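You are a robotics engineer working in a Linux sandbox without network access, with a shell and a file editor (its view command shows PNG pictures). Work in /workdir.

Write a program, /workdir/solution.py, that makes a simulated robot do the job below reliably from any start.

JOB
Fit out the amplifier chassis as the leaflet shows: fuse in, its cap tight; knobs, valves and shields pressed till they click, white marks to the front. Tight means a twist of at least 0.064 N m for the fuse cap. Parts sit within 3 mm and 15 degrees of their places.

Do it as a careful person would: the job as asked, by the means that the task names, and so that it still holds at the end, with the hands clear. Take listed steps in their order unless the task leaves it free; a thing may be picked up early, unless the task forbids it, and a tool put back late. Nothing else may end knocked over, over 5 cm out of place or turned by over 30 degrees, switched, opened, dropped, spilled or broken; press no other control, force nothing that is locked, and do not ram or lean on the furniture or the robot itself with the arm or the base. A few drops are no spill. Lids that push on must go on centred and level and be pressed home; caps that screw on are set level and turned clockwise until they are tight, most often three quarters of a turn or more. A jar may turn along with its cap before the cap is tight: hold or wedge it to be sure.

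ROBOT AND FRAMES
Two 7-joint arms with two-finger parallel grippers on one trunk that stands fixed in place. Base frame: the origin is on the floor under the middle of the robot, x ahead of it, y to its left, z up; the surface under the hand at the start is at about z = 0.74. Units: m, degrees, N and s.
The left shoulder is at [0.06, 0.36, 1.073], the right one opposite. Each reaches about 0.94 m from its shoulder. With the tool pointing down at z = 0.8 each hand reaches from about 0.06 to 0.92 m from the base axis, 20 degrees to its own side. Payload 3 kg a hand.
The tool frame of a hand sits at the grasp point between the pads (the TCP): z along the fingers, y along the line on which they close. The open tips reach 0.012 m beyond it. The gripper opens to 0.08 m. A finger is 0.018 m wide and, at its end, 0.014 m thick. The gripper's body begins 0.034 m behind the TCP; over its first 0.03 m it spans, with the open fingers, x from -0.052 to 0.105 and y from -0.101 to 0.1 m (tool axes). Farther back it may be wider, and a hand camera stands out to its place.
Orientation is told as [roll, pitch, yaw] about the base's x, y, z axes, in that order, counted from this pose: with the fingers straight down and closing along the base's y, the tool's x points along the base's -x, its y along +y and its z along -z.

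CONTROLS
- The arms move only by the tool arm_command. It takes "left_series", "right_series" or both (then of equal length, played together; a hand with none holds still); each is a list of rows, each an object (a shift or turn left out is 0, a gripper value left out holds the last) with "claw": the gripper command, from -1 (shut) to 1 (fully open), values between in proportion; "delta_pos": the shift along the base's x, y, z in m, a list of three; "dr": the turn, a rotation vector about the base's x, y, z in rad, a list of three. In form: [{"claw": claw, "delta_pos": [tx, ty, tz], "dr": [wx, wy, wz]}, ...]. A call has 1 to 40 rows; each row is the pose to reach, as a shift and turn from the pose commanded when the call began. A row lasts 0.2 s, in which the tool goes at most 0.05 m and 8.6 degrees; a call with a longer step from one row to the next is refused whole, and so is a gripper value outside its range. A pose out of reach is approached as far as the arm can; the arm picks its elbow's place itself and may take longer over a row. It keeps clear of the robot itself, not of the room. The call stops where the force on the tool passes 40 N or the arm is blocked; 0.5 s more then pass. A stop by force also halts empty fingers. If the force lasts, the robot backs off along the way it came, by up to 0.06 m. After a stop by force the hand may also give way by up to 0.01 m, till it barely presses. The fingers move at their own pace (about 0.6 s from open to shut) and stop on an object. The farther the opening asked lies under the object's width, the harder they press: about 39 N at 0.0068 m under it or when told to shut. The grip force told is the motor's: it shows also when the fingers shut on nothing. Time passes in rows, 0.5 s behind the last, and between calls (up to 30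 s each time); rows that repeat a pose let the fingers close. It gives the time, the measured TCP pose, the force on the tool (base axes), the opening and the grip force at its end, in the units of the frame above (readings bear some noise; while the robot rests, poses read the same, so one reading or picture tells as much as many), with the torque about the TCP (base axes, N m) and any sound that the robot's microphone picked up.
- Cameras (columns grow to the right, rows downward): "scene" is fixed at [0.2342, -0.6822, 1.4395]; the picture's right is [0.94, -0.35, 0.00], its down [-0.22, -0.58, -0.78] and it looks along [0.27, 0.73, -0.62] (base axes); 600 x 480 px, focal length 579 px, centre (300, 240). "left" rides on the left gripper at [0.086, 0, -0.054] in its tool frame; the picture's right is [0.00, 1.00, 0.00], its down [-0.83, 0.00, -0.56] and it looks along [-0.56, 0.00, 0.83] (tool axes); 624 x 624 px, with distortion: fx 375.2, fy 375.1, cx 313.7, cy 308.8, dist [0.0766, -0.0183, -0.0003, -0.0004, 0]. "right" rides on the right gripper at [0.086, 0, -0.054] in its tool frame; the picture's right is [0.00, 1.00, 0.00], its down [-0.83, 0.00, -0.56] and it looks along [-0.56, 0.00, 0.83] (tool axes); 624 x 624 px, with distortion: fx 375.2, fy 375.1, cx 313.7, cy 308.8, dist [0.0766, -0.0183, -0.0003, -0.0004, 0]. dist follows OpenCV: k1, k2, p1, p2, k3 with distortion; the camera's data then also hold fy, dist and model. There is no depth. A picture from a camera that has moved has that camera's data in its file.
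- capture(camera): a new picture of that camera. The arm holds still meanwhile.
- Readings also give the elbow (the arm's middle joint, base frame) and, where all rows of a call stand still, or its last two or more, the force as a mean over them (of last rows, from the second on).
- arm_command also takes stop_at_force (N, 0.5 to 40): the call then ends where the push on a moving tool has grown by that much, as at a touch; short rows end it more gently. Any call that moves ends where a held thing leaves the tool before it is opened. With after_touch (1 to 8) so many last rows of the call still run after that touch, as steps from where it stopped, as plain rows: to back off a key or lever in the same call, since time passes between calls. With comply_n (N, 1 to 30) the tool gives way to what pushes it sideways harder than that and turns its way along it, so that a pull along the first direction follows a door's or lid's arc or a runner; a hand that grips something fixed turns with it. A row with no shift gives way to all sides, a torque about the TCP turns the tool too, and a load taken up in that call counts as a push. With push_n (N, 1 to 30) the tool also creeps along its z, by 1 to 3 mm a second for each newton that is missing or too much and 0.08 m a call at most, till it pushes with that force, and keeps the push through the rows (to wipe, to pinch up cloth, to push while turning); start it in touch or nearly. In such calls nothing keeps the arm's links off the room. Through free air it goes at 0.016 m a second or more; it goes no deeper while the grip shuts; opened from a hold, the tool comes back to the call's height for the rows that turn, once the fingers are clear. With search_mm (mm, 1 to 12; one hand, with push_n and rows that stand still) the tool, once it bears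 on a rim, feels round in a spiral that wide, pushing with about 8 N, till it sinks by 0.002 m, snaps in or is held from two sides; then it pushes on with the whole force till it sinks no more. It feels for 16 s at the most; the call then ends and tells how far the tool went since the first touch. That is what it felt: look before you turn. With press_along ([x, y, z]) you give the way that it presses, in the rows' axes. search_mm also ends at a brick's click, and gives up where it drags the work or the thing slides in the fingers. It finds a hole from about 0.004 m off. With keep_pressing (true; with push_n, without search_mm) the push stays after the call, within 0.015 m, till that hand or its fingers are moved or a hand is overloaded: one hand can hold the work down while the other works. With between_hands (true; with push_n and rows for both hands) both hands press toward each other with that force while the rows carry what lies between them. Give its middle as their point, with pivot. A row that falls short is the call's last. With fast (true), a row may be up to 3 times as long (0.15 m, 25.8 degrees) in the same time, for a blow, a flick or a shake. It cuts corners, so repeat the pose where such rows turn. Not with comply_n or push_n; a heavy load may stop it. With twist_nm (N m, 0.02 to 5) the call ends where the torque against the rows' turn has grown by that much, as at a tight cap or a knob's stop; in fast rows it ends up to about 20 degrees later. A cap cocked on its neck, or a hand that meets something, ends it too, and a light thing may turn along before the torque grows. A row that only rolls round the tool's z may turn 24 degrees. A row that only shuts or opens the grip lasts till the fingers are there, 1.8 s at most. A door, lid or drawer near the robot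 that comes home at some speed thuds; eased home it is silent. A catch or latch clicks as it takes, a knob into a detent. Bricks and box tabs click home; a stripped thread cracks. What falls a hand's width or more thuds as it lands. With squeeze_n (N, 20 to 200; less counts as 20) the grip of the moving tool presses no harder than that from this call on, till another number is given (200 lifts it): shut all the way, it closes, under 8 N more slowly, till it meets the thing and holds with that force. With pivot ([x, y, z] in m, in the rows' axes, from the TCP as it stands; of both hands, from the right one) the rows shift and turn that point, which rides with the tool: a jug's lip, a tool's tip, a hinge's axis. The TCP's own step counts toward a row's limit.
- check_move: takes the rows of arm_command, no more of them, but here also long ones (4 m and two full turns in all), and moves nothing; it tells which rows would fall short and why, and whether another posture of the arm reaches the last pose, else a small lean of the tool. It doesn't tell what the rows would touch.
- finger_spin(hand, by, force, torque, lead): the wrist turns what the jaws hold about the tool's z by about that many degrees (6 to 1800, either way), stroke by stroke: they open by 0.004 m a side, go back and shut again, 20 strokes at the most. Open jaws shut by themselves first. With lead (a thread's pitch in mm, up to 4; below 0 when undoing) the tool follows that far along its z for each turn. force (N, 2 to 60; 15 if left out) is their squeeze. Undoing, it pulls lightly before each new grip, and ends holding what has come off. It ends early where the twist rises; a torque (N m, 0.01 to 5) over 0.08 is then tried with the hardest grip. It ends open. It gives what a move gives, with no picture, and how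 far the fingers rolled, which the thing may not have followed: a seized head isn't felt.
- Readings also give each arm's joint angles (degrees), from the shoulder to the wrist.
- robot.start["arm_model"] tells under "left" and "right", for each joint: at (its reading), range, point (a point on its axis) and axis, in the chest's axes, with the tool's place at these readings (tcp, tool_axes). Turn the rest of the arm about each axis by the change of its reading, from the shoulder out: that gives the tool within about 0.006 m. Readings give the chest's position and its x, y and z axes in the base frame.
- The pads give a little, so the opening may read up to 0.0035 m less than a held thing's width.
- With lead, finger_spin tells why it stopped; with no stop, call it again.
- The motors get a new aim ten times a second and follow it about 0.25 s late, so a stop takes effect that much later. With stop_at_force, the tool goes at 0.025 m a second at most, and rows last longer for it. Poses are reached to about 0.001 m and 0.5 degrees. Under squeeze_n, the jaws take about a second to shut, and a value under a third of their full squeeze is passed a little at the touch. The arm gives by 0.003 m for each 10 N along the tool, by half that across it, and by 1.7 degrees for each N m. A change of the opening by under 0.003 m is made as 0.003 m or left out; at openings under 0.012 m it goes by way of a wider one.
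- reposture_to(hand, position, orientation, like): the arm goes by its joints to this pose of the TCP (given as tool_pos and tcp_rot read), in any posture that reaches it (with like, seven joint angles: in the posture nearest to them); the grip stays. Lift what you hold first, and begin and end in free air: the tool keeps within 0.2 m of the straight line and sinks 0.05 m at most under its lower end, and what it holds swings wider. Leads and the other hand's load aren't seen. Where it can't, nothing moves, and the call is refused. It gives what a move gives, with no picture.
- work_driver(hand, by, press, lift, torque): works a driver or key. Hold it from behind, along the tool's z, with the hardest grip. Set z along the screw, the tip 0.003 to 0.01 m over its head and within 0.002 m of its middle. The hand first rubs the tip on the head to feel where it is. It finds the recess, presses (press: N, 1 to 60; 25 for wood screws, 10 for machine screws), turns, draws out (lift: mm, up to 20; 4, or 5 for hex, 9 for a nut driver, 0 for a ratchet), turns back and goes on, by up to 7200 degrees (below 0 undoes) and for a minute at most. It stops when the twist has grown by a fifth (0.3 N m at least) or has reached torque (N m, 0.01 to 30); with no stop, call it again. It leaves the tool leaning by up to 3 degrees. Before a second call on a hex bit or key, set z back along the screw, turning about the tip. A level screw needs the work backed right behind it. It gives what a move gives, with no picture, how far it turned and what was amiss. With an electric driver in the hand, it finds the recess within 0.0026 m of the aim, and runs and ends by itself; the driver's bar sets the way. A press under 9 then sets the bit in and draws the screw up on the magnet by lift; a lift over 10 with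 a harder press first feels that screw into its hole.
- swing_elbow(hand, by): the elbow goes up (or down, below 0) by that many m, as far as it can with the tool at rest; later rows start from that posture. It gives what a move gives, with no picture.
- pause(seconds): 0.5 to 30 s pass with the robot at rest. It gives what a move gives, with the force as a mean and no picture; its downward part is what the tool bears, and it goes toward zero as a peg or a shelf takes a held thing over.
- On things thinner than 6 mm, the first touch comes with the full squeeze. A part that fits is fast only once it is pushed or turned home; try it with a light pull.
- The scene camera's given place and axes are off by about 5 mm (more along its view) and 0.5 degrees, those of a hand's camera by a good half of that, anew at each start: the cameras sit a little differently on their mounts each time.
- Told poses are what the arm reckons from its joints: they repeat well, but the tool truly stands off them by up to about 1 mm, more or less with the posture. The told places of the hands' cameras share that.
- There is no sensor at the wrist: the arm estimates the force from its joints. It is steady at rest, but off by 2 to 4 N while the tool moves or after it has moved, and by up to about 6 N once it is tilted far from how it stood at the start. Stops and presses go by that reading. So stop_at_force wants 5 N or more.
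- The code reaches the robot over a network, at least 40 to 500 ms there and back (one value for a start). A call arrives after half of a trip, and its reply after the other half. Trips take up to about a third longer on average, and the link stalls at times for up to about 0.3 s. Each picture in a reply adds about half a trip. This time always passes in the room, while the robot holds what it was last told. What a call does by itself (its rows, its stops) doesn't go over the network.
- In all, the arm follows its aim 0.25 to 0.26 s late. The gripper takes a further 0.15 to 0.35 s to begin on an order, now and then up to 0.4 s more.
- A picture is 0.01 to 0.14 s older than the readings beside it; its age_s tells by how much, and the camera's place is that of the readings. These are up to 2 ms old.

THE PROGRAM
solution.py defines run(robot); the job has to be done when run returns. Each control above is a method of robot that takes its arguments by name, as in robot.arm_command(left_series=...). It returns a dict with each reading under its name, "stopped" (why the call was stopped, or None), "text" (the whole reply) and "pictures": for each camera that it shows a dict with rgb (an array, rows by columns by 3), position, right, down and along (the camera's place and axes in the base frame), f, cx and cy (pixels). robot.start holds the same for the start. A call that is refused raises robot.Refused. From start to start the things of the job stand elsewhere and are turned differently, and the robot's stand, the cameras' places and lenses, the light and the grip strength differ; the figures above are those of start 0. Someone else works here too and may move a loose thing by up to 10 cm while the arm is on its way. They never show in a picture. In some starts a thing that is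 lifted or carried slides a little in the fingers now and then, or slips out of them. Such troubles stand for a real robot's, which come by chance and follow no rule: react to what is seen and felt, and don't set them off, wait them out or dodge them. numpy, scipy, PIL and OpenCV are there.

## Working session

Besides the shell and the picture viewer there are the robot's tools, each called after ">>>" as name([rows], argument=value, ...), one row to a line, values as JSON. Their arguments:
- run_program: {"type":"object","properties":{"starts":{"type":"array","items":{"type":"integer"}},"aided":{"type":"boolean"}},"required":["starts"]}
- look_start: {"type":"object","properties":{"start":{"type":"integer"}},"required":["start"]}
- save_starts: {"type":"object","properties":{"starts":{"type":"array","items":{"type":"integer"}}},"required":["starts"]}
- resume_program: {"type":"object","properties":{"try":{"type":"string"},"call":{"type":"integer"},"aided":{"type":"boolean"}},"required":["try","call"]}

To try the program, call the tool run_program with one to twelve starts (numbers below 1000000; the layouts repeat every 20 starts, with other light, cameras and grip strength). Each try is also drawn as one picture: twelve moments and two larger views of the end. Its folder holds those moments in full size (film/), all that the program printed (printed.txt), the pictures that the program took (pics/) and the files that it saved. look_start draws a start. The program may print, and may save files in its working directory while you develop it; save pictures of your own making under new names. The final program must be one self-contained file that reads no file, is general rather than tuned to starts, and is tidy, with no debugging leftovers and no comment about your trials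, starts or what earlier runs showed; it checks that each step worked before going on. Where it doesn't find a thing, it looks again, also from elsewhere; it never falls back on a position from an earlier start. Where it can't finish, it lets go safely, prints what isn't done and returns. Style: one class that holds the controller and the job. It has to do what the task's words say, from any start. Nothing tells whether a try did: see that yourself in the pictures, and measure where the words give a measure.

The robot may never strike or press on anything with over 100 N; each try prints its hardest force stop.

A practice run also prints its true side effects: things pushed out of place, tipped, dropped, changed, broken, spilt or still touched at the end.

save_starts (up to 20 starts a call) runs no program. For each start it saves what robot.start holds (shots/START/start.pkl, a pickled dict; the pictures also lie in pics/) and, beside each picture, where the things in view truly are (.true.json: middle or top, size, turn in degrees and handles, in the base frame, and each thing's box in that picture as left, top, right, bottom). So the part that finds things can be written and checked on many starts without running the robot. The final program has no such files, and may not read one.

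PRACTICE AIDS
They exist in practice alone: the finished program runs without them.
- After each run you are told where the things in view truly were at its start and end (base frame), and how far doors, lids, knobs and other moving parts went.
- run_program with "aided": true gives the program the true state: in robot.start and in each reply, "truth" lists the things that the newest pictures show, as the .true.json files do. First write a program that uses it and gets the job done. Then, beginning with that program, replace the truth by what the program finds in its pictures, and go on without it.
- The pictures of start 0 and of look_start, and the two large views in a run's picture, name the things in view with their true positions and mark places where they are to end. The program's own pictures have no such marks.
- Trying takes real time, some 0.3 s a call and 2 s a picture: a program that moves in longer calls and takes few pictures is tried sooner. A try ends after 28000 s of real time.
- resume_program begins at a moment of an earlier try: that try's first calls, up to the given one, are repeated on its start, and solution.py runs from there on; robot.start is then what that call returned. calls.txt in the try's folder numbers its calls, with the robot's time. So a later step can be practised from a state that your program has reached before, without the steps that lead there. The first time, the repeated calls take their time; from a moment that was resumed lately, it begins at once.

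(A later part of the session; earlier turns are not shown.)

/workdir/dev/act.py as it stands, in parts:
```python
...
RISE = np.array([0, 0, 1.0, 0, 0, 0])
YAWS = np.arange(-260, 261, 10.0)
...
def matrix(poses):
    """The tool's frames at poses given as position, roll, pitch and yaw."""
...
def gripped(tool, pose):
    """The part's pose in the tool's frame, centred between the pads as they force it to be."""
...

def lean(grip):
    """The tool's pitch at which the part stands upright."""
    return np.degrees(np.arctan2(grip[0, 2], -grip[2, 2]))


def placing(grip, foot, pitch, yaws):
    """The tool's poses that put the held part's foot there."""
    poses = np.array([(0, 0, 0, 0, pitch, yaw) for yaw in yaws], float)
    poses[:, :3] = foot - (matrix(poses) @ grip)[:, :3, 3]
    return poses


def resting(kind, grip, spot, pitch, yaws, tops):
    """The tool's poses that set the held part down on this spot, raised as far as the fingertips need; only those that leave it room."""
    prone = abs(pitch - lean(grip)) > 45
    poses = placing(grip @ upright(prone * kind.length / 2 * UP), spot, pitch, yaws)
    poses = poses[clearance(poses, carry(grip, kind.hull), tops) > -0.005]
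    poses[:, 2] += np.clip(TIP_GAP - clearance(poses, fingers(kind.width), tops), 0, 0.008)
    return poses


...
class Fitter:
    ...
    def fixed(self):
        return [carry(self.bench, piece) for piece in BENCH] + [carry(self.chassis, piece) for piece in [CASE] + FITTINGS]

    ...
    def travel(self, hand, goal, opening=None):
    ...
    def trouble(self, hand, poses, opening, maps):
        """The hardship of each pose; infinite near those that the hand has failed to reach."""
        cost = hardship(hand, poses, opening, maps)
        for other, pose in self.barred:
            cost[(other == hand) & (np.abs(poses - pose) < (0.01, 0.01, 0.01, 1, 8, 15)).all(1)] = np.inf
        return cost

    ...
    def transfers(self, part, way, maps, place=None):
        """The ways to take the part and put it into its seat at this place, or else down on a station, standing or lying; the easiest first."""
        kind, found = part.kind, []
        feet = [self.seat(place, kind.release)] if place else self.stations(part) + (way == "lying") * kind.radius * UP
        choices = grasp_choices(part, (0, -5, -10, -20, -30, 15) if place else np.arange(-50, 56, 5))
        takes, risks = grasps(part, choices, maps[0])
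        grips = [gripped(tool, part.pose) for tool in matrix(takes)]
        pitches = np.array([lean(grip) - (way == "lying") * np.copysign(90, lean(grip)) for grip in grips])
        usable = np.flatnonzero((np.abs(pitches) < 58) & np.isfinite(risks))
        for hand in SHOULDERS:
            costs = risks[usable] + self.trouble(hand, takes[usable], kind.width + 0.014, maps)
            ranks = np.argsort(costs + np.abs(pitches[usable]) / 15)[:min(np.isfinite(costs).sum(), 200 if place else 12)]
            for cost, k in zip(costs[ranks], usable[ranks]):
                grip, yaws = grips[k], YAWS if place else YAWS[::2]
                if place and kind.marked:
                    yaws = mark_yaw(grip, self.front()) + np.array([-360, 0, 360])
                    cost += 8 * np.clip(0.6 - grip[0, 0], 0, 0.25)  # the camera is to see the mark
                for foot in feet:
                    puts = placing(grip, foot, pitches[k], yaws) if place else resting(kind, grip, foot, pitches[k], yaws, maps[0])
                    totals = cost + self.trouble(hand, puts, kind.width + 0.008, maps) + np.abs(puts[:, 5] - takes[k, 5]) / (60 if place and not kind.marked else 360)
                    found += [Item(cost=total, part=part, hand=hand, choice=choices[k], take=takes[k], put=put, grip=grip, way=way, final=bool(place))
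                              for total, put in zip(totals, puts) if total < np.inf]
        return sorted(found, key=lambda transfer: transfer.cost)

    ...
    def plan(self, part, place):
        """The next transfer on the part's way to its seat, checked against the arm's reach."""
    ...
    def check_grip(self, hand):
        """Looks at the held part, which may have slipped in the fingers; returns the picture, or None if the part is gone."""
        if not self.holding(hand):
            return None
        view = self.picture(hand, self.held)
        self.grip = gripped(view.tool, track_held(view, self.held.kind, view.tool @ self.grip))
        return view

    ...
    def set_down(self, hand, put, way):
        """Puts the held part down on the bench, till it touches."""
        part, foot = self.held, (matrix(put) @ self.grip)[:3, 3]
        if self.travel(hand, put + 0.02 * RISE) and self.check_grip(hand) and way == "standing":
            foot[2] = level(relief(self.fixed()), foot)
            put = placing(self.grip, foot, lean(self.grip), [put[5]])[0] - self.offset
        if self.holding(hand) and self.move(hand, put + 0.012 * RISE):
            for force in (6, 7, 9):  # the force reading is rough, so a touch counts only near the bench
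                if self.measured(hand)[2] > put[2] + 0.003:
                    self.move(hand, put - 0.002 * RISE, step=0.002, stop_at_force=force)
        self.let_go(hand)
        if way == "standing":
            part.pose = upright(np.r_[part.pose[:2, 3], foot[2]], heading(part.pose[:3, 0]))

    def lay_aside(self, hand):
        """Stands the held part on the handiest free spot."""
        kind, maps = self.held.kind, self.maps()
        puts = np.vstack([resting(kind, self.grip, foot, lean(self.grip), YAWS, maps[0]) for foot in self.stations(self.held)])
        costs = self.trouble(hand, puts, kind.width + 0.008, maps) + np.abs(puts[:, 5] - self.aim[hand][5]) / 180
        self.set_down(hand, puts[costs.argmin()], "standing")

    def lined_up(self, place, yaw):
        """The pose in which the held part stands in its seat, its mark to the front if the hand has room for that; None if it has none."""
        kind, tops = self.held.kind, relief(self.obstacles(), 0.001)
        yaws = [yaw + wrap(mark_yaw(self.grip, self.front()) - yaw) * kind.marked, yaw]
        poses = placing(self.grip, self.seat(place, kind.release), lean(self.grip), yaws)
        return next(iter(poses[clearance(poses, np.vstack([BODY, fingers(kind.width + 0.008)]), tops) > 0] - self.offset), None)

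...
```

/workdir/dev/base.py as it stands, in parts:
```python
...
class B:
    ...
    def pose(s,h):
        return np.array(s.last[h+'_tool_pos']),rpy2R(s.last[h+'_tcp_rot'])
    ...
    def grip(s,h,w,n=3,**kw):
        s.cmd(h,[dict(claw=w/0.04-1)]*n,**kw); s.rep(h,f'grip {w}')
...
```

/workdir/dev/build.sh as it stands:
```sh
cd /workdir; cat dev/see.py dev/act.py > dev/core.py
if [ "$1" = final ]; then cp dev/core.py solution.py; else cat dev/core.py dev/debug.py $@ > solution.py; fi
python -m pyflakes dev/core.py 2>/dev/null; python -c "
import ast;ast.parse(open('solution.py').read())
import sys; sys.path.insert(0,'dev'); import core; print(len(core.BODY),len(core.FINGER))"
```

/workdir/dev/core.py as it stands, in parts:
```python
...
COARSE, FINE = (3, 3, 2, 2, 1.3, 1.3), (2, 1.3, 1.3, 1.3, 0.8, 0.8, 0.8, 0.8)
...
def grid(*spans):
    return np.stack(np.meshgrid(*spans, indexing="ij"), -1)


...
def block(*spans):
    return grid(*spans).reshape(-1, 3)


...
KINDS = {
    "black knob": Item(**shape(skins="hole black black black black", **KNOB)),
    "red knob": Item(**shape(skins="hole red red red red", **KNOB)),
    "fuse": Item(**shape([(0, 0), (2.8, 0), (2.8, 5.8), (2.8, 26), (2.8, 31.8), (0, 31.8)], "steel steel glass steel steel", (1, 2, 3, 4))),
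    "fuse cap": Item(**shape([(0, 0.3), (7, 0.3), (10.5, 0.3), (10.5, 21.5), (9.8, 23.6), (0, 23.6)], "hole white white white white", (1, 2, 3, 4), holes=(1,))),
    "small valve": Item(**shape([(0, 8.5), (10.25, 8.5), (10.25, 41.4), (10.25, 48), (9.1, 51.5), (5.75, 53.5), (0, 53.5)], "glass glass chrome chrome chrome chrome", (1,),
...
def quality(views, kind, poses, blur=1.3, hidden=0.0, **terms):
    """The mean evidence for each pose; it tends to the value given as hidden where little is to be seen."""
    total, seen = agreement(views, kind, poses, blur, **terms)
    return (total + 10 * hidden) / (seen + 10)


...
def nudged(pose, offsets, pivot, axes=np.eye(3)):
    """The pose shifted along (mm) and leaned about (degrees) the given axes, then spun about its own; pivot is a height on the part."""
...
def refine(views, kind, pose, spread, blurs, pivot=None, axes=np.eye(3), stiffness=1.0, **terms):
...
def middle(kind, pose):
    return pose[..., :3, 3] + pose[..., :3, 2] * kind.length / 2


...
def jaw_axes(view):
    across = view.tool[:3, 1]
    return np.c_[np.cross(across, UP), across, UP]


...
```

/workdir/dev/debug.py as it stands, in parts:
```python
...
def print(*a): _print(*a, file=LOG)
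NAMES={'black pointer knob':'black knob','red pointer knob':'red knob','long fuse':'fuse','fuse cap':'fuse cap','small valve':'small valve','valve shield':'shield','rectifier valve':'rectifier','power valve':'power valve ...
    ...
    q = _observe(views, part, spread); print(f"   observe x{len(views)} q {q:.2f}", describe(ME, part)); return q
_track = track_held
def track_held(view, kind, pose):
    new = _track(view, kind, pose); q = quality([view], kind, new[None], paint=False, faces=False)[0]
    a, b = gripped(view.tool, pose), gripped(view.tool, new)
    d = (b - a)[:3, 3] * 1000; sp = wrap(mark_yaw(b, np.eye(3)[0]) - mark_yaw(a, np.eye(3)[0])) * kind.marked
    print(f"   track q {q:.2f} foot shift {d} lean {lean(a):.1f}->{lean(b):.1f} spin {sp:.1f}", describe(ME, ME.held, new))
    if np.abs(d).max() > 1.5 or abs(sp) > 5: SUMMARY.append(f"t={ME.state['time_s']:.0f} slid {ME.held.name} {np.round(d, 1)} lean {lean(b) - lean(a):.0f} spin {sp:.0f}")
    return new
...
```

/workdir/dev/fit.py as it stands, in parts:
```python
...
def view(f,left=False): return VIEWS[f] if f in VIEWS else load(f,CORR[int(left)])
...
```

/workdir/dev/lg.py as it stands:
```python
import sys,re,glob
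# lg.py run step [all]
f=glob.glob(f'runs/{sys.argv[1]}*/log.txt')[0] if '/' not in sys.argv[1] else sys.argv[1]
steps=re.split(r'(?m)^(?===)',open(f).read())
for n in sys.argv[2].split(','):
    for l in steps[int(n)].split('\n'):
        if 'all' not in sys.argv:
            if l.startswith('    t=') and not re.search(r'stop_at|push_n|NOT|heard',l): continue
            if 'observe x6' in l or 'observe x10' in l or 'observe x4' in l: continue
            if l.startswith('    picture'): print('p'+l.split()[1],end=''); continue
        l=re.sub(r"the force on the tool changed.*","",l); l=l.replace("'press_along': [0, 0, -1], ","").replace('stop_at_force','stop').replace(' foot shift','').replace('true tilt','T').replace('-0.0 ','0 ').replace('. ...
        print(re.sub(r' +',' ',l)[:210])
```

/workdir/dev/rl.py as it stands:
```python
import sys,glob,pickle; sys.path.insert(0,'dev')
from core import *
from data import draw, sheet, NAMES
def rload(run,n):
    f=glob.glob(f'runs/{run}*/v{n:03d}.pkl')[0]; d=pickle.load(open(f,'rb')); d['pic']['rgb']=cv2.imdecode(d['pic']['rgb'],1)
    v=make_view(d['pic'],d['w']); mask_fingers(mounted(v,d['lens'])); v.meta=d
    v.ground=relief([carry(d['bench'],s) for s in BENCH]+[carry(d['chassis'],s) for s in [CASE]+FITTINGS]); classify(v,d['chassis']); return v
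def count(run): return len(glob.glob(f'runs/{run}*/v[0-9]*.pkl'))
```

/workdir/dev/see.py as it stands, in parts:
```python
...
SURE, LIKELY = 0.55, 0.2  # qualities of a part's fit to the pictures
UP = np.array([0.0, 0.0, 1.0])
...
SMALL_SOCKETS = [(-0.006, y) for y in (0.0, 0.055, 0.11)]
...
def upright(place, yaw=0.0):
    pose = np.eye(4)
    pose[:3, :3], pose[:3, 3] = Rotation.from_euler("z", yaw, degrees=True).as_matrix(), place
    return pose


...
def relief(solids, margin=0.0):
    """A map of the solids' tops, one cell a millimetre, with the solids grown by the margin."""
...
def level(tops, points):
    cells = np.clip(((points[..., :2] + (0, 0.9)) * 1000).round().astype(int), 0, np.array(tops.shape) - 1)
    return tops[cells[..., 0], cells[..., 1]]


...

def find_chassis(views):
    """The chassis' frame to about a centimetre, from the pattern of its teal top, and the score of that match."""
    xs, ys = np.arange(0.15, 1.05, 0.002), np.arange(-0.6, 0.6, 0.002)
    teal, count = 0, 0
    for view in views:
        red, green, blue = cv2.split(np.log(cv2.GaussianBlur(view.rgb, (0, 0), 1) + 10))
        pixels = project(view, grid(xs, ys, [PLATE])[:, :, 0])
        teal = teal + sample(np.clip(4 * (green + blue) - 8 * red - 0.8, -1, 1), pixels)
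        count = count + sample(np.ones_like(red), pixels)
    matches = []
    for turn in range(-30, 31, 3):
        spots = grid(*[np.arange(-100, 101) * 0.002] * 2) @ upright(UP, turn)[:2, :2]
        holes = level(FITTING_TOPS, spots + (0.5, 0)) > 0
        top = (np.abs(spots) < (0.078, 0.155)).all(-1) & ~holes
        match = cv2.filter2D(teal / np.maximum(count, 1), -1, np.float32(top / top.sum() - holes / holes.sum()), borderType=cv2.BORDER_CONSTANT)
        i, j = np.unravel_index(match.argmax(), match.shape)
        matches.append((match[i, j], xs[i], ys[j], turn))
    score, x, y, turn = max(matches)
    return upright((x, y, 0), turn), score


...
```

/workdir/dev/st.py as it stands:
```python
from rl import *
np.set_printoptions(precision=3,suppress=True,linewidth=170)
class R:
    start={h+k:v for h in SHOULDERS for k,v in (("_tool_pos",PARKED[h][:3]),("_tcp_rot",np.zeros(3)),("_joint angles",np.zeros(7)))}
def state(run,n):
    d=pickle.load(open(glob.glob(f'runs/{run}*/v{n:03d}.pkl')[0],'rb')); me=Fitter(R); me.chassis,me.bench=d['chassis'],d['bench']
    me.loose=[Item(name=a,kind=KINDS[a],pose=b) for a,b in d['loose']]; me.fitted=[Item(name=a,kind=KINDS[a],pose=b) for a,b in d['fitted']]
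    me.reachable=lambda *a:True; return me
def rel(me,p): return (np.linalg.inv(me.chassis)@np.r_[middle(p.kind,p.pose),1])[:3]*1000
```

```bash
cd /workdir; cat > dev/wt.py <<'E'
from rl import *
import re,time
np.set_printoptions(precision=1,suppress=True)
def wide(view,kind,pose):
    axes, pivot = jaw_axes(view), (view.tool[:3, 3] - pose[:3, 3]) @ pose[:3, 2]
    slips=block((-3,0,3),[0],np.arange(3,-13,-1.5),[0],np.arange(-90,91,3),[0],[0])  if 0 else grid((-3,0,3),[0],np.arange(3,-13,-1.5),[0],np.arange(-90,91,3),[0],[0]).reshape(-1,7)
    poses=nudged(pose,slips,pivot,axes); q=quality([view],kind,poses,1.3,paint=False)
    return refine([view],kind,poses[q.argmax()],(1.5,0.2,1,0,2,0,0),FINE,pivot,axes,paint=False,faces=False),slips[q.argmax()]
def pics(run):
    n=None; out=[]
    for l in open(glob.glob(f'runs/{run}*/log.txt')[0]):
        if l.startswith('    picture'): n=int(l.split()[1])
        if l.startswith('   track q') and float(l.split()[2])<float(sys.argv[1]): out.append(n)
    return out
for run in sys.argv[2:]:
  for n in pics(run):
    v=rload(run,n); d=v.meta; kind=KINDS[d['held']]; p0=v.tool@d['grip']; t0=time.time()
    a=track_held(v,kind,p0); w,s=wide(v,kind,p0); b=track_held(v,kind,w)
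    Q=lambda p,f=False: quality([v],kind,p[None],paint=False,faces=f)[0]
    T=min([t for t in d['truth'] if NAMES.get(t['name'])==d['held']],key=lambda t:np.linalg.norm(middle(kind,p0)-t['centre']))
    print(run,n,d['held'],f"q {Q(a):.2f}/{Q(a,1):.2f} -> {Q(b):.2f}/{Q(b,1):.2f}",s[[0,2,4]],f"tilt {np.degrees(np.arccos(b[2,2])):.0f} true {T['tilt']}",1000*(middle(kind,a)-T['centre']),1000*(middle(kind,b)-T['centre']),f"{time.time()-t0:.1f}s")
E
python dev/wt.py 0.6 040_start277 038_start267 033_start238 033_start233 033_start232 032_start232 032_start233 036_start254 036_start260 036_start261 036_start262 039_start270 039_start271 2>&1 | cut -c1-200
```

```text
040_start277 74 shield q -0.00/0.29 -> 0.91/0.77 [ 0.  0. 24.] tilt 23 true 21 [-0.6 -9.9 -1.6] [-1.6  0.  -1.2] 0.5s
040_start277 75 shield q 0.15/0.42 -> 0.96/0.76 [-3.  0. 39.] tilt 39 true 40 [ -0.2 -15.8  -5. ] [-0.4  1.1  0.4] 0.4s
040_start277 76 shield q 0.31/0.39 -> 1.11/0.79 [-3.   1.5 48. ] tilt 50 true 52 [  0.1 -19.3  -4.4] [-0.6  0.2  0.6] 0.4s
040_start277 77 shield q 0.31/0.43 -> 0.80/0.72 [ 0. -3. 51.] tilt 50 true 52 [ -0.8 -19.8  -5. ] [-0.1 -2.8 -1.1] 0.4s
040_start277 78 shield q -0.04/0.21 -> 0.57/0.65 [  0.  -10.5  60. ] tilt 61 true 61 [21.4 -3.3 -7.6] [ 4.7 -0.3 -7.9] 0.4s
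040_start277 101 shield q -0.12/0.22 -> 0.74/0.59 [-3. -6. 30.] tilt 26 true 26 [10.5 10.2 -1.5] [-1.1  0.6 -0.8] 0.4s
040_start277 156 rectifier q 0.49/0.32 -> 0.54/0.32 [0. 0. 0.] tilt 93 true 93 [-2.  -0.2  1.8] [-3.  -0.1  2.4] 0.6s
038_start267 13 black knob q 0.59/0.74 -> 0.61/0.75 [0. 0. 0.] tilt 1 true 0 [ 0.2 -0.8 -0. ] [ 0.7 -0.8 -0.4] 0.6s
038_start267 42 fuse cap q 0.08/-0.29 -> 0.26/-0.00 [ -3.   -4.5 -48. ] tilt 49 true 89 [-12.9   1.3   3.5] [-5.3  1.4  1. ] 0.4s
033_start238 108 rectifier q 0.19/0.21 -> 0.27/0.27 [ -3.  -10.5  42. ] tilt 137 true 97 [-4.4  2.3 -1.5] [  2.3  -3.4 -72.5] 0.8s
033_start238 114 rectifier q 0.29/0.37 -> 0.56/0.42 [  0. -12.   6.] tilt 9 true 2 [ 0.7 -2.  -0.1] [ -3.1  -0.7 -12.2] 0.6s
033_start233 13 black knob q 0.58/0.74 -> 0.60/0.75 [0. 0. 0.] tilt 1 true 0 [ 2.5 -0.9 -0.9] [ 1.8 -0.8 -0.3] 0.6s
033_start233 81 small valve q 0.15/0.42 -> 0.69/0.84 [  0.   -1.5 -90. ] tilt 90 true 1 [ 3.3  0.3 -1.9] [25.8  0.3 17.3] 0.5s
033_start233 122 power valve q 0.41/0.50 -> 0.72/0.76 [  3.  -3. -24.] tilt 22 true 1 [ 3.9  2.1 -0.5] [18.5 14.9 -1.7] 0.6s
033_start232 54 rectifier q 0.36/0.49 -> 0.45/0.53 [0. 0. 0.] tilt 1 true 0 [ 1.1  1.3 -0.4] [-0.2  1.1  0.9] 0.7s
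032_start232 79 power valve q 0.41/0.48 -> 0.33/0.54 [ -3.   0. -54.] tilt 56 true 0 [ 0.4 -0.5  0.5] [27.2 -0.8 17.4] 0.6s
032_start232 87 fuse cap q 0.39/0.40 -> 0.34/0.41 [  0.  -10.5   0. ] tilt 1 true 90 [-1.2  1.1 -5.6] [-1.6  2.6 -7.8] 0.5s
032_start232 88 fuse cap q 0.48/0.47 -> 0.41/0.51 [ 0. -3. -3.] tilt 3 true 90 [-0.5  0.9 -5.5] [-1.1  1.6 -8.2] 0.5s
032_start232 89 fuse cap q 0.40/0.46 -> 0.36/0.51 [ 0. -3. -3.] tilt 3 true 90 [-0.5  0.2 -5.6] [-0.8  1.5 -8.7] 0.5s
032_start232 90 fuse cap q 0.49/0.49 -> 0.48/0.52 [-3.   1.5 -6. ] tilt 5 true 90 [-0.7  1.  -5.3] [-0.  -0.8 -3.4] 0.5s
032_start232 91 fuse cap q 0.36/0.39 -> 0.28/0.59 [ -3. -12. -21.] tilt 24 true 91 [ 2.7 -0.2 -5.5] [  2.5  -0.  -17.2] 0.5s
032_start233 13 black knob q 0.59/0.74 -> 0.59/0.74 [0. 0. 0.] tilt 0 true 0 [ 1.5 -0.4 -0. ] [ 1.2 -0.4  0.1] 0.5s
032_start233 90 small valve q 0.56/0.62 -> 0.46/0.81 [  0.   -4.5 -54. ] tilt 53 true 0 [ 1.  -0.  -0.1] [15.3 -0.1  2.8] 0.5s
032_start233 145 rectifier q 0.38/0.52 -> 0.34/0.51 [3. 0. 3.] tilt 4 true 1 [ 1.1 -1.4 -0. ] [ 1.  -3.8 -3.6] 0.6s
032_start233 146 rectifier q 0.47/0.56 -> 0.33/0.50 [ 3. -3.  3.] tilt 4 true 1 [ 0.6 -0.7  0.5] [ 0.4 -3.7 -3.7] 0.7s
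036_start260 86 rectifier q 0.52/0.47 -> 0.56/0.50 [-3.   1.5 -3. ] tilt 0 true 1 [ 0.2  1.3 -0.7] [-0.5 -0.2  1. ] 0.6s
036_start261 13 black knob q 0.59/0.80 -> 0.60/0.80 [0. 0. 0.] tilt 0 true 0 [ 1.6 -1.  -0.2] [ 1.2 -1.   0.2] 0.6s
036_start261 14 black knob q 0.54/0.77 -> 0.55/0.78 [0. 0. 0.] tilt 0 true 0 [ 1.4 -0.6 -0.2] [ 1.  -0.5  0.2] 0.6s
036_start261 88 power valve q 0.59/0.56 -> 0.48/0.69 [  3.   -1.5 -48. ] tilt 49 true 0 [ 1.1  0.5 -0.3] [32.1  0.4 10.1] 0.7s
036_start261 92 rectifier q 0.41/0.45 -> 0.10/0.59 [  0. -12.  30.] tilt 122 true 93 [ 0.7  4.3 -0. ] [ 0.1  4.  -7.5] 0.7s
036_start262 21 black knob q 0.55/0.70 -> 0.56/0.71 [ 0.  -1.5  0. ] tilt 1 true 0 [ 1.4 -1.   0.3] [ 2.  -0.8 -0.1] 0.5s
036_start262 22 black knob q 0.48/0.63 -> 0.48/0.64 [0. 0. 0.] tilt 1 true 0 [ 1.6 -0.4  0.2] [ 1.7 -0.4  0.1] 0.5s
036_start262 56 small valve q 0.55/0.50 -> 0.46/0.73 [  3.   -1.5 -66. ] tilt 66 true 0 [-1.4 -1.2 -0.5] [10.6 12.4  8.8] 0.6s
036_start262 61 small valve q 0.47/0.50 -> 0.56/0.80 [ -3.  -3. -54.] tilt 53 true 0 [-4.7  0.1  1.7] [5.1 1.4 7.7] 0.6s
036_start262 62 small valve q 0.59/0.57 -> 0.92/0.95 [  0.  -3. -51.] tilt 51 true 7 [-3.7 -0.   1.1] [13.5  1.8  6.5] 0.6s
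036_start262 95 rectifier q 0.55/0.34 -> 0.56/0.35 [0. 0. 0.] tilt 1 true 0 [-0.7 -0.3  0.4] [-0.7 -0.4  0.6] 0.6s
039_start270 13 black knob q 0.56/0.74 -> 0.57/0.74 [0. 0. 0.] tilt 0 true 0 [-0.6 -0.5 -0.3] [-0.6 -0.5 -0.2] 0.6s
039_start271 80 shield q 0.47/0.57 -> 0.66/0.66 [-3.  3. -9.] tilt 8 true 2 [ 2.1 -0.5  4.9] [ 0.5 -0.8  7.4] 0.4s
```

```bash
cd /workdir; for f in runs/0{2,3,4}*/printed.txt; do if grep -q DROP $f; then echo -n "$(basename $(dirname $f)): "; grep -oE "(CRASH; )?DROP1[234] \[[^]]*\]" $f | tr -s ' ' | tr '\n' ';'; echo; fi; done; grep -n "crash" runs/03*/log.txt runs/040*/log.txt | cut -c1-190
```

```text
032_start225: DROP13 [ -54. -229. 826.];
032_start230: DROP12 [ -96. -197. 878.];
032_start232: DROP13 [-78. 23. 877.];
032_start233: DROP12 [ 47. -52. 878.];
032_start235: DROP13 [ 49. 58. 877.];
032_start238: DROP12 [-125. -227. 878.];
033_start230: DROP13 [ -23. -146. 901.];
033_start232: DROP12 [-120. -11. 877.];
033_start233: DROP13 [ -53. -229. 826.];
033_start235: DROP13 [ -25. -146. 901.];
033_start238: DROP13 [ -55. -227. 901.];
033_start244: DROP12 [-124. -226. 878.];
040_start274: DROP12 [ -95. -197. 878.];DROP13 [ -54. -229. 878.];
040_start275: DROP12 [ -37. -140. 878.];DROP13 [ -53. -228. 863.];
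040_start276: DROP12 [ -39. -141. 878.];DROP13 [ -53. -229. 863.];DROP14 [ -75. -222. 912.];
040_start277: DROP12 [ -38. -140. 878.];DROP13 [ -51. -227. 901.];DROP14 [-77. -88. 843.];
runs/039_start273/log.txt:481:    t=616.8 l n1 [531.9 -89.1 946.7 | -0.1 0.0 32.9] err [-0.2 -0.1 0.1 | 0.0 0.0 -0.1] F [3.0, -0.5, 0.8] Tz 0.05 w 0.034 0.0338  ['heard: crash'] 
runs/040_start274/log.txt:509:    t=585.4 r n1 [521.5 -150.1 948.6 | 0.1 0.1 40.2] err [0.0 0.0 0.0 | 0.0 0.0 0.0] F [-1.9, -2.2, -0.7] Tz 0.02 w 0.0 0.0  ['heard: crash'] 
runs/040_start275/log.txt:590:    t=877.3 r n1 [633.9 -259.4 986.3 | -0.4 -0.1 0.1] err [-0.1 0.0 0.5 | 0.0 0.1 0.0] F [0.5, 0.2, 0.6] Tz -0.05 w 0.037 0.0369  ['heard: crash'] 
```

```bash
cd /workdir; python - <<'E'
s=open('dev/see.py').read()
def rep(a,b):
    global s
    assert s.count(a)==1,a
    s=s.replace(a,b)
rep('''def find_chassis(views):''','''def find_held(view, kind, pose):
    """Tracks the held part, and tries every lean for a plain one that isn't found so; glass would seem to fit at any."""
    poses = [track_held(view, kind, pose)]
    if not kind.marked and quality([view], kind, poses[0][None], paint=False, faces=False)[0] < 0.35:
        slips = grid((-3, 0, 3), [0], np.arange(3, -13, -1.5), [0], np.arange(-90, 91, 3), [0], [0]).reshape(-1, 7)
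        axes, pivot = jaw_axes(view), (view.tool[:3, 3] - pose[:3, 3]) @ pose[:3, 2]
        tipped = nudged(pose, slips, pivot, axes)
        tipped = refine([view], kind, tipped[quality([view], kind, tipped).argmax()], (1.5, 0.2, 1, 0, 2, 0, 0), FINE, pivot, axes, faces=False)
        poses += [tipped] * (quality([view], kind, tipped[None], faces=False)[0] > SURE)
    return poses[-1]


def find_chassis(views):''')
open('dev/see.py','w').write(s)
s=open('dev/act.py').read()
rep("gripped(view.tool, track_held(view,","gripped(view.tool, find_held(view,")
rep('''        part, foot = self.held, (matrix(put) @ self.grip)[:3, 3]
        if self.travel(hand, put + 0.02 * RISE) and self.check_grip(hand) and way == "standing":
            foot[2] = level(relief(self.fixed()), foot)
            put = placing(self.grip, foot, lean(self.grip), [put[5]])[0] - self.offset
''','''        part, foot, slant = self.held, (matrix(put) @ self.grip)[:3, 3], lean(self.grip)
        if self.travel(hand, put + 0.02 * RISE) and self.check_grip(hand):
            if abs(lean(self.grip) - slant) > 8:
                return self.lay_aside(hand)
            if way == "standing":
                foot[2] = level(relief(self.fixed()), foot)
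                put = placing(self.grip, foot, lean(self.grip), [put[5]])[0] - self.offset
''')
a=s.index('        """Stands the held part on the handiest'); b=s.index("    def lined_up(self")
s=s[:a]+'''        """Puts the held part on the handiest free spot, standing if the hand has room for that."""
        kind, maps, stations, options = self.held.kind, self.maps(), self.stations(self.held), []
        for way, penalty in (("standing", 0), ("lying", 5)):
            puts = np.vstack([resting(kind, self.grip, spot, way, YAWS, maps[0]) for spot in stations])
            costs = penalty + self.trouble(hand, puts, kind.width + 0.008, maps) + np.abs(puts[:, 5] - self.aim[hand][5]) / 180
            options += [(cost, put, way) for cost, put in zip(costs, puts)]
        self.set_down(hand, *min(options, key=lambda option: option[0])[1:])

'''+s[b:]
rep('''def lean(grip):
    """The tool's pitch at which the part stands upright."""
    return np.degrees(np.arctan2(grip[0, 2], -grip[2, 2]))
''','''def lean(grip, way="standing"):
    """The tool's pitch at which the part stands upright, or lies level."""
    pitch = np.degrees(np.arctan2(grip[0, 2], -grip[2, 2]))
    return pitch - (way == "lying") * np.copysign(90, pitch)
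''')
rep('''def resting(kind, grip, spot, pitch, yaws, tops):''','''def resting(kind, grip, spot, way, yaws, tops):''')
rep('''    prone = abs(pitch - lean(grip)) > 45
    poses = placing(grip @ upright(prone * kind.length / 2 * UP), spot, pitch, yaws)
''','''    prone = way == "lying"
    poses = placing(grip @ upright(prone * kind.length / 2 * UP), spot + prone * kind.radius * UP, lean(grip, way), yaws)
''')
rep('''self.stations(part) + (way == "lying") * kind.radius * UP''','''self.stations(part)''')
rep('''np.array([lean(grip) - (way == "lying") * np.copysign(90, lean(grip)) for grip in grips])''','''np.array([lean(grip, way) for grip in grips])''')
rep('''resting(kind, grip, foot, pitches[k], yaws, maps[0])''','''resting(kind, grip, foot, way, yaws, maps[0])''')
open('dev/act.py','w').write(s)
s=open('dev/debug.py').read()
s=s.replace("_track = track_held\ndef track_held(","_track = find_held\ndef find_held(")
open('dev/debug.py','w').write(s)
E
sh dev/build.sh; cat > dev/wt2.py <<'E'
from st import *
for run,n in (('040_start277',74),('040_start277',76),('040_start277',78),('040_start277',101),('038_start267',42),('039_start271',80)):
    v=rload(run,n); d=v.meta; kind=KINDS[d['held']]; p=find_held(v,kind,v.tool@d['grip'])
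    T=min([t for t in d['truth'] if NAMES.get(t['name'])==d['held']],key=lambda t:np.linalg.norm(middle(kind,p)-t['centre']))
    me=state(run,n); me.grip=gripped(v.tool,p); me.held=min([q for q in me.loose if q.name==d['held']],key=lambda q:np.linalg.norm(q.pose[:3,3]-p[:3,3]))
    me.set_down=lambda h,put,way: print('   ',put,way)
    print(run,n,np.degrees(np.arccos(p[2,2])).round(),T['tilt'],1000*(middle(kind,p)-T['centre']),lean(me.grip)); me.lay_aside(d['hand'])
import time
me=state('040_start276',94); part=[p for p in me.loose if p.name=='shield'][0]; t0=time.time()
t=me.plan(part,SMALL_SOCKETS[2]); print(t.hand,t.way,t.take,t.put,t.cost,time.time()-t0)
part.pose=matrix(t.put)@t.grip; t=me.plan(part,SMALL_SOCKETS[2]); print(t.hand,t.way,t.take,t.put,t.cost,time.time()-t0)
E
python dev/wt2.py
```

```text
1125 168Traceback (most recent call last):
  File "/workdir/dev/wt2.py", line 3, in <module>
    v=rload(run,n); d=v.meta; kind=KINDS[d['held']]; p=find_held(v,kind,v.tool@d['grip'])
                                                       ~~~~~~~~~^^^^^^^^^^^^^^^^^^^^^^^^^
  File "/workdir/dev/core.py", line 512, in find_held
    poses += [tipped] * (quality([view], kind, tipped[None], faces=False)[0] > SURE)
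             ~~~~~~~~~^~~~~~~~~~~~~~~~~~~~~~~~~~~~~~~~~~~~~~~~~~~~~~~~~~~~~~~~~~~~~~
TypeError: can't multiply sequence by non-int of type 'numpy.bool'
```

```bash
cd /workdir; python - <<'E'
s=open('dev/see.py').read()
a=s.index("    poses = [track_held(view, kind, pose)]"); b=s.index("def find_chassis(")
s=s[:a]+'''    tracked = track_held(view, kind, pose)
    if kind.marked or quality([view], kind, tracked[None], faces=False)[0] > 0.35:
        return tracked
    axes, pivot = jaw_axes(view), (view.tool[:3, 3] - pose[:3, 3]) @ pose[:3, 2]
    poses = nudged(pose, grid((-3, 0, 3), [0], np.arange(3, -13, -1.5), [0], np.arange(-90, 91, 3), [0], [0]).reshape(-1, 7), pivot, axes)
    tipped = refine([view], kind, poses[quality([view], kind, poses).argmax()], (1.5, 0.2, 1, 0, 2, 0, 0), FINE, pivot, axes, faces=False)
    return tipped if quality([view], kind, tipped[None], faces=False)[0] > SURE else tracked


'''+s[b:]
open('dev/see.py','w').write(s)
E
sh dev/build.sh; python dev/wt2.py
```

```text
1125 168
040_start277 74 23.0 21 [-1.449  0.053 -1.217] -27.99961225112489
    [  0.475   0.071   0.801   0.    -28.      0.   ] standing
040_start277 76 50.0 52 [-0.593  0.273  0.642] -55.33840201965267
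    [  0.478   0.071   0.799   0.    -55.338   0.   ] standing
040_start277 78 61.0 61 [ 4.72  -0.254 -7.857] -65.71889553292293
    [ 0.499  0.331  0.777  0.    24.281  0.   ] lying
040_start277 101 26.0 26 [-1.109  0.625 -0.836] 27.654030336352136
    [ 0.486  0.071  0.808  0.    27.654  0.   ] standing
038_start267 42 0.0 89 [-12.871   1.312   3.522] -0.09967577539033275
    [ 0.479 -0.029  0.771  0.    -0.1    0.   ] standing
039_start271 80 1.0 2 [ 2.083 -0.529  4.929] -44.51934879068719
    [  0.526   0.07    0.801   0.    -44.519   0.   ] standingTraceback (most recent call last):
  File "/workdir/dev/wt2.py", line 9, in <module>
    me=state('040_start276',94); part=[p for p in me.loose if p.name=='shield'][0]; t0=time.time()
                                      ~~~~~~~~~~~~~~~~~~~~~~~~~~~~~~~~~~~~~~~~~^^^
IndexError: list index out of range
```

```bash
cd /workdir; sed -i "s/state('040_start276',94)/state('040_start276',100)/; s/part=\[p for p in me.loose if p.name=='shield'\]\[0\]/me2=state('040_start276',93); part=min([p for p in me2.loose if p.name=='shield'],key=lambda p:p.pose[2,2]); me.loose.append(part)/; s/^for run,n in (.*/for run,n in ():/" dev/wt2.py; python dev/wt2.py; python dev/lg.py 040_start274 13,14,15 | grep -v "^ t=" | cut -c1-170 | head -70
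```

```text
right standing [  0.355   0.259   0.767   0.     40.    132.197] [  0.381  -0.05    0.803   0.    -49.624   0.   ] 10.282126610641214 1.2157351970672607
left standing [ 0.385 -0.05   0.803  0.     0.     0.   ] [ 0.483  0.031  0.856  0.     0.    30.   ] 1.6666666666666667 1.9396288394927979
== rectifier (0.048, -0.052)
 unwound True left [111.4, 44.2, -141.0, 145.2, 27.3, 73.8, -46.4] [-22.8, -33.5, 0.4, 146.7, 0.3, 66.8, -22.6] [400.2 499.9 1099.7 | -0.1 -0.1 0.0]
 plan 5.9s rectifier rel [-124.2 -225.8 792. ] tilt 0 mark 149 | err [-0.1 1. -0. ] T 0 mark 145 right cost 2.5 standing final True [464.9 -207 821.5 | 0 0 30.0] -> [637.
p84 observe x1 q 0.68 rectifier rel [-125.2 -226.3 792. ] tilt 0 mark 144 | err [-1. 0.5 -0. ] T 0 mark 145
p85 observe x1 q 0.66 rectifier rel [-124.2 -225.5 792. ] tilt 0 mark 148 | err [-0. 1.4 -0. ] T 0 mark 145
 observe x2 q 0.66 rectifier rel [-124.3 -225.6 792. ] tilt 0 mark 148 | err [-0.2 1.2 -0. ] T 0 mark 145
p86 took lens -0.16 lean 0.1 rectifier rel [-124. -225.4 792. ] tilt 0.4 mark 149 | err [ 0.2 0.4 -1. ] T 0 mark 145
 DROP [ -94.73 -196.93 878.01]
 entered False foot 878.4
p87 ticks 5 shift [0.39 1.77] yaw -0.16 
 seated False q -0.43 dz 13.4 rectifier rel [ 48. -52. 858.9] tilt 0 mark 108 | err [-11431.3 7117.3 60836.9] T 43 mark -3
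p88p89p90p91p92p93 stock 4s: 2 loose
p94p95p96p97p98p99p100p101 observe x8 q 0.80 power valve rel [ 15. -228.1 800. ] tilt 0 mark -158 | err [-0.7 0.2 -0. ] T 0 mark -160
 observe x8 q 0.62 power valve rel [ -54.7 -228.3 800. ] tilt 0 mark -178 | err [-0.4 0.2 0. ] T 0 mark -180
 stock 5s: 2 loose

== power valve (0.048, 0.058)
 plan 3.3s power valve rel [ -54.7 -228.3 800. ] tilt 0 mark -178 | err [-0.4 0.2 0. ] T 0 mark -180 right cost 0.4 standing final True [534.6 -207.8 837.5 | 0 0 0.0] -> 
p102 observe x1 q 0.81 power valve rel [ -55. -227.8 800. ] tilt 0 mark -179 | err [-0.7 0.8 0. ] T 0 mark -180
p103 observe x1 q 0.83 power valve rel [ -54.1 -228.1 800. ] tilt 0 mark 180 | err [ 0.2 0.5 -0. ] T 0 mark -180
 observe x2 q 0.81 power valve rel [ -54.5 -228.1 800. ] tilt 0 mark 180 | err [-0.2 0.4 0. ] T 0 mark -180
p104 took lens 0.01 lean 0 power valve rel [ -53.6 -227.9 800. ] tilt 0.4 mark -179 | err [ 0.7 0.7 -1. ] T 0 mark -180
 DROP [ -53.56 -228.79 878. ]
 entered False foot 878.6
p105 ticks 5 shift [-0.09 0.15] yaw -0.20 
 seated False q -0.37 dz 12.5 power valve rel [ 48. 58. 866.] tilt 0 mark 58 | err [ 33. 286.4 66. ] T 0 mark -160
p106p107p108p109p110p111 stock 5s: 2 loose
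p112p113p114p115p116p117p118p119 observe x8 q 0.79 power valve rel [ 15. -228.1 800. ] tilt 0 mark -157 | err [-0.9 0.4 -0. ] T 0 mark -160
 observe x8 q 0.46 shield rel [-103.9 -220.8 774.5] tilt 90.1 mark -177 | err [ -98.8 -219.9 -57.5] T 0 mark -180
 stock 2s: 2 loose
 plan 1.6s power valve rel [ 15. -228.1 800. ] tilt 0 mark -157 | err [-0.9 0.4 -0. ] T 0 mark -160 right cost 0.5 standing final True [604.1 -207.6 837.5 | 0 0 20.0] -> 
p120 observe x1 q 0.77 power valve rel [ 15.4 -228.1 800. ] tilt 0 mark -160 | err [-0.6 0.4 -0. ] T 0 mark -160
p121 observe x1 q 0.86 power valve rel [ 16.3 -227.9 800. ] tilt 0 mark -161 | err [ 0.3 0.5 -0. ] T 0 mark -160
 observe x2 q 0.83 power valve rel [ 16.1 -228.1 800. ] tilt 0 mark -161 | err [ 0.2 0.4 -0. ] T 0 mark -160
p122 took lens 0.06 lean -0.2 power valve rel [ 16.3 -227.4 799.9] tilt 0.4 mark -160 | err [ 0.4 1.1 -1.1] T 0 mark -160
p123 track q 0.80 [-0.06 -0. 0. ] lean -0.2->-0.2 spin -0.3 power valve rel [ 48.2 59.1 878.2] tilt 0.4 mark -180 | err [ 0.2 0.5 -0.8] T 0 mark -180
 ticks 5 shift [-0.17 0.15] yaw -0.18 
 entered True foot 803.6
p124 ticks 5 shift [ 0.13 -0.04] yaw -0.17 
 seated True q 1.02 dz 0.4 power valve rel [ 48. 58. 853.9] tilt 0 mark 180 | err [-0.1 0.5 -0.1] T 0 mark 179

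== power valve (0.048, 0.003)
p125p126p127p128p129p130 stock 3s: 1 loose
p131p132p133p134p135p136p137p138 observe x8 q 0.45 shield rel [-104.6 -221.6 774.7] tilt 90 mark 180 | err [ -99.5 -220.7 -57.3] T 0 mark -180
 stock 3s: 1 loose
p139 ticks 8 shift [-0.59 -2.15] yaw -0.06 
 inspect [0.9 0.85 0.89 1.05 1.37 0.62 0.58 1.11] []
All parts are fitted.
```

```bash
cd /workdir; sh dev/build.sh
```

```text
1125 168
```

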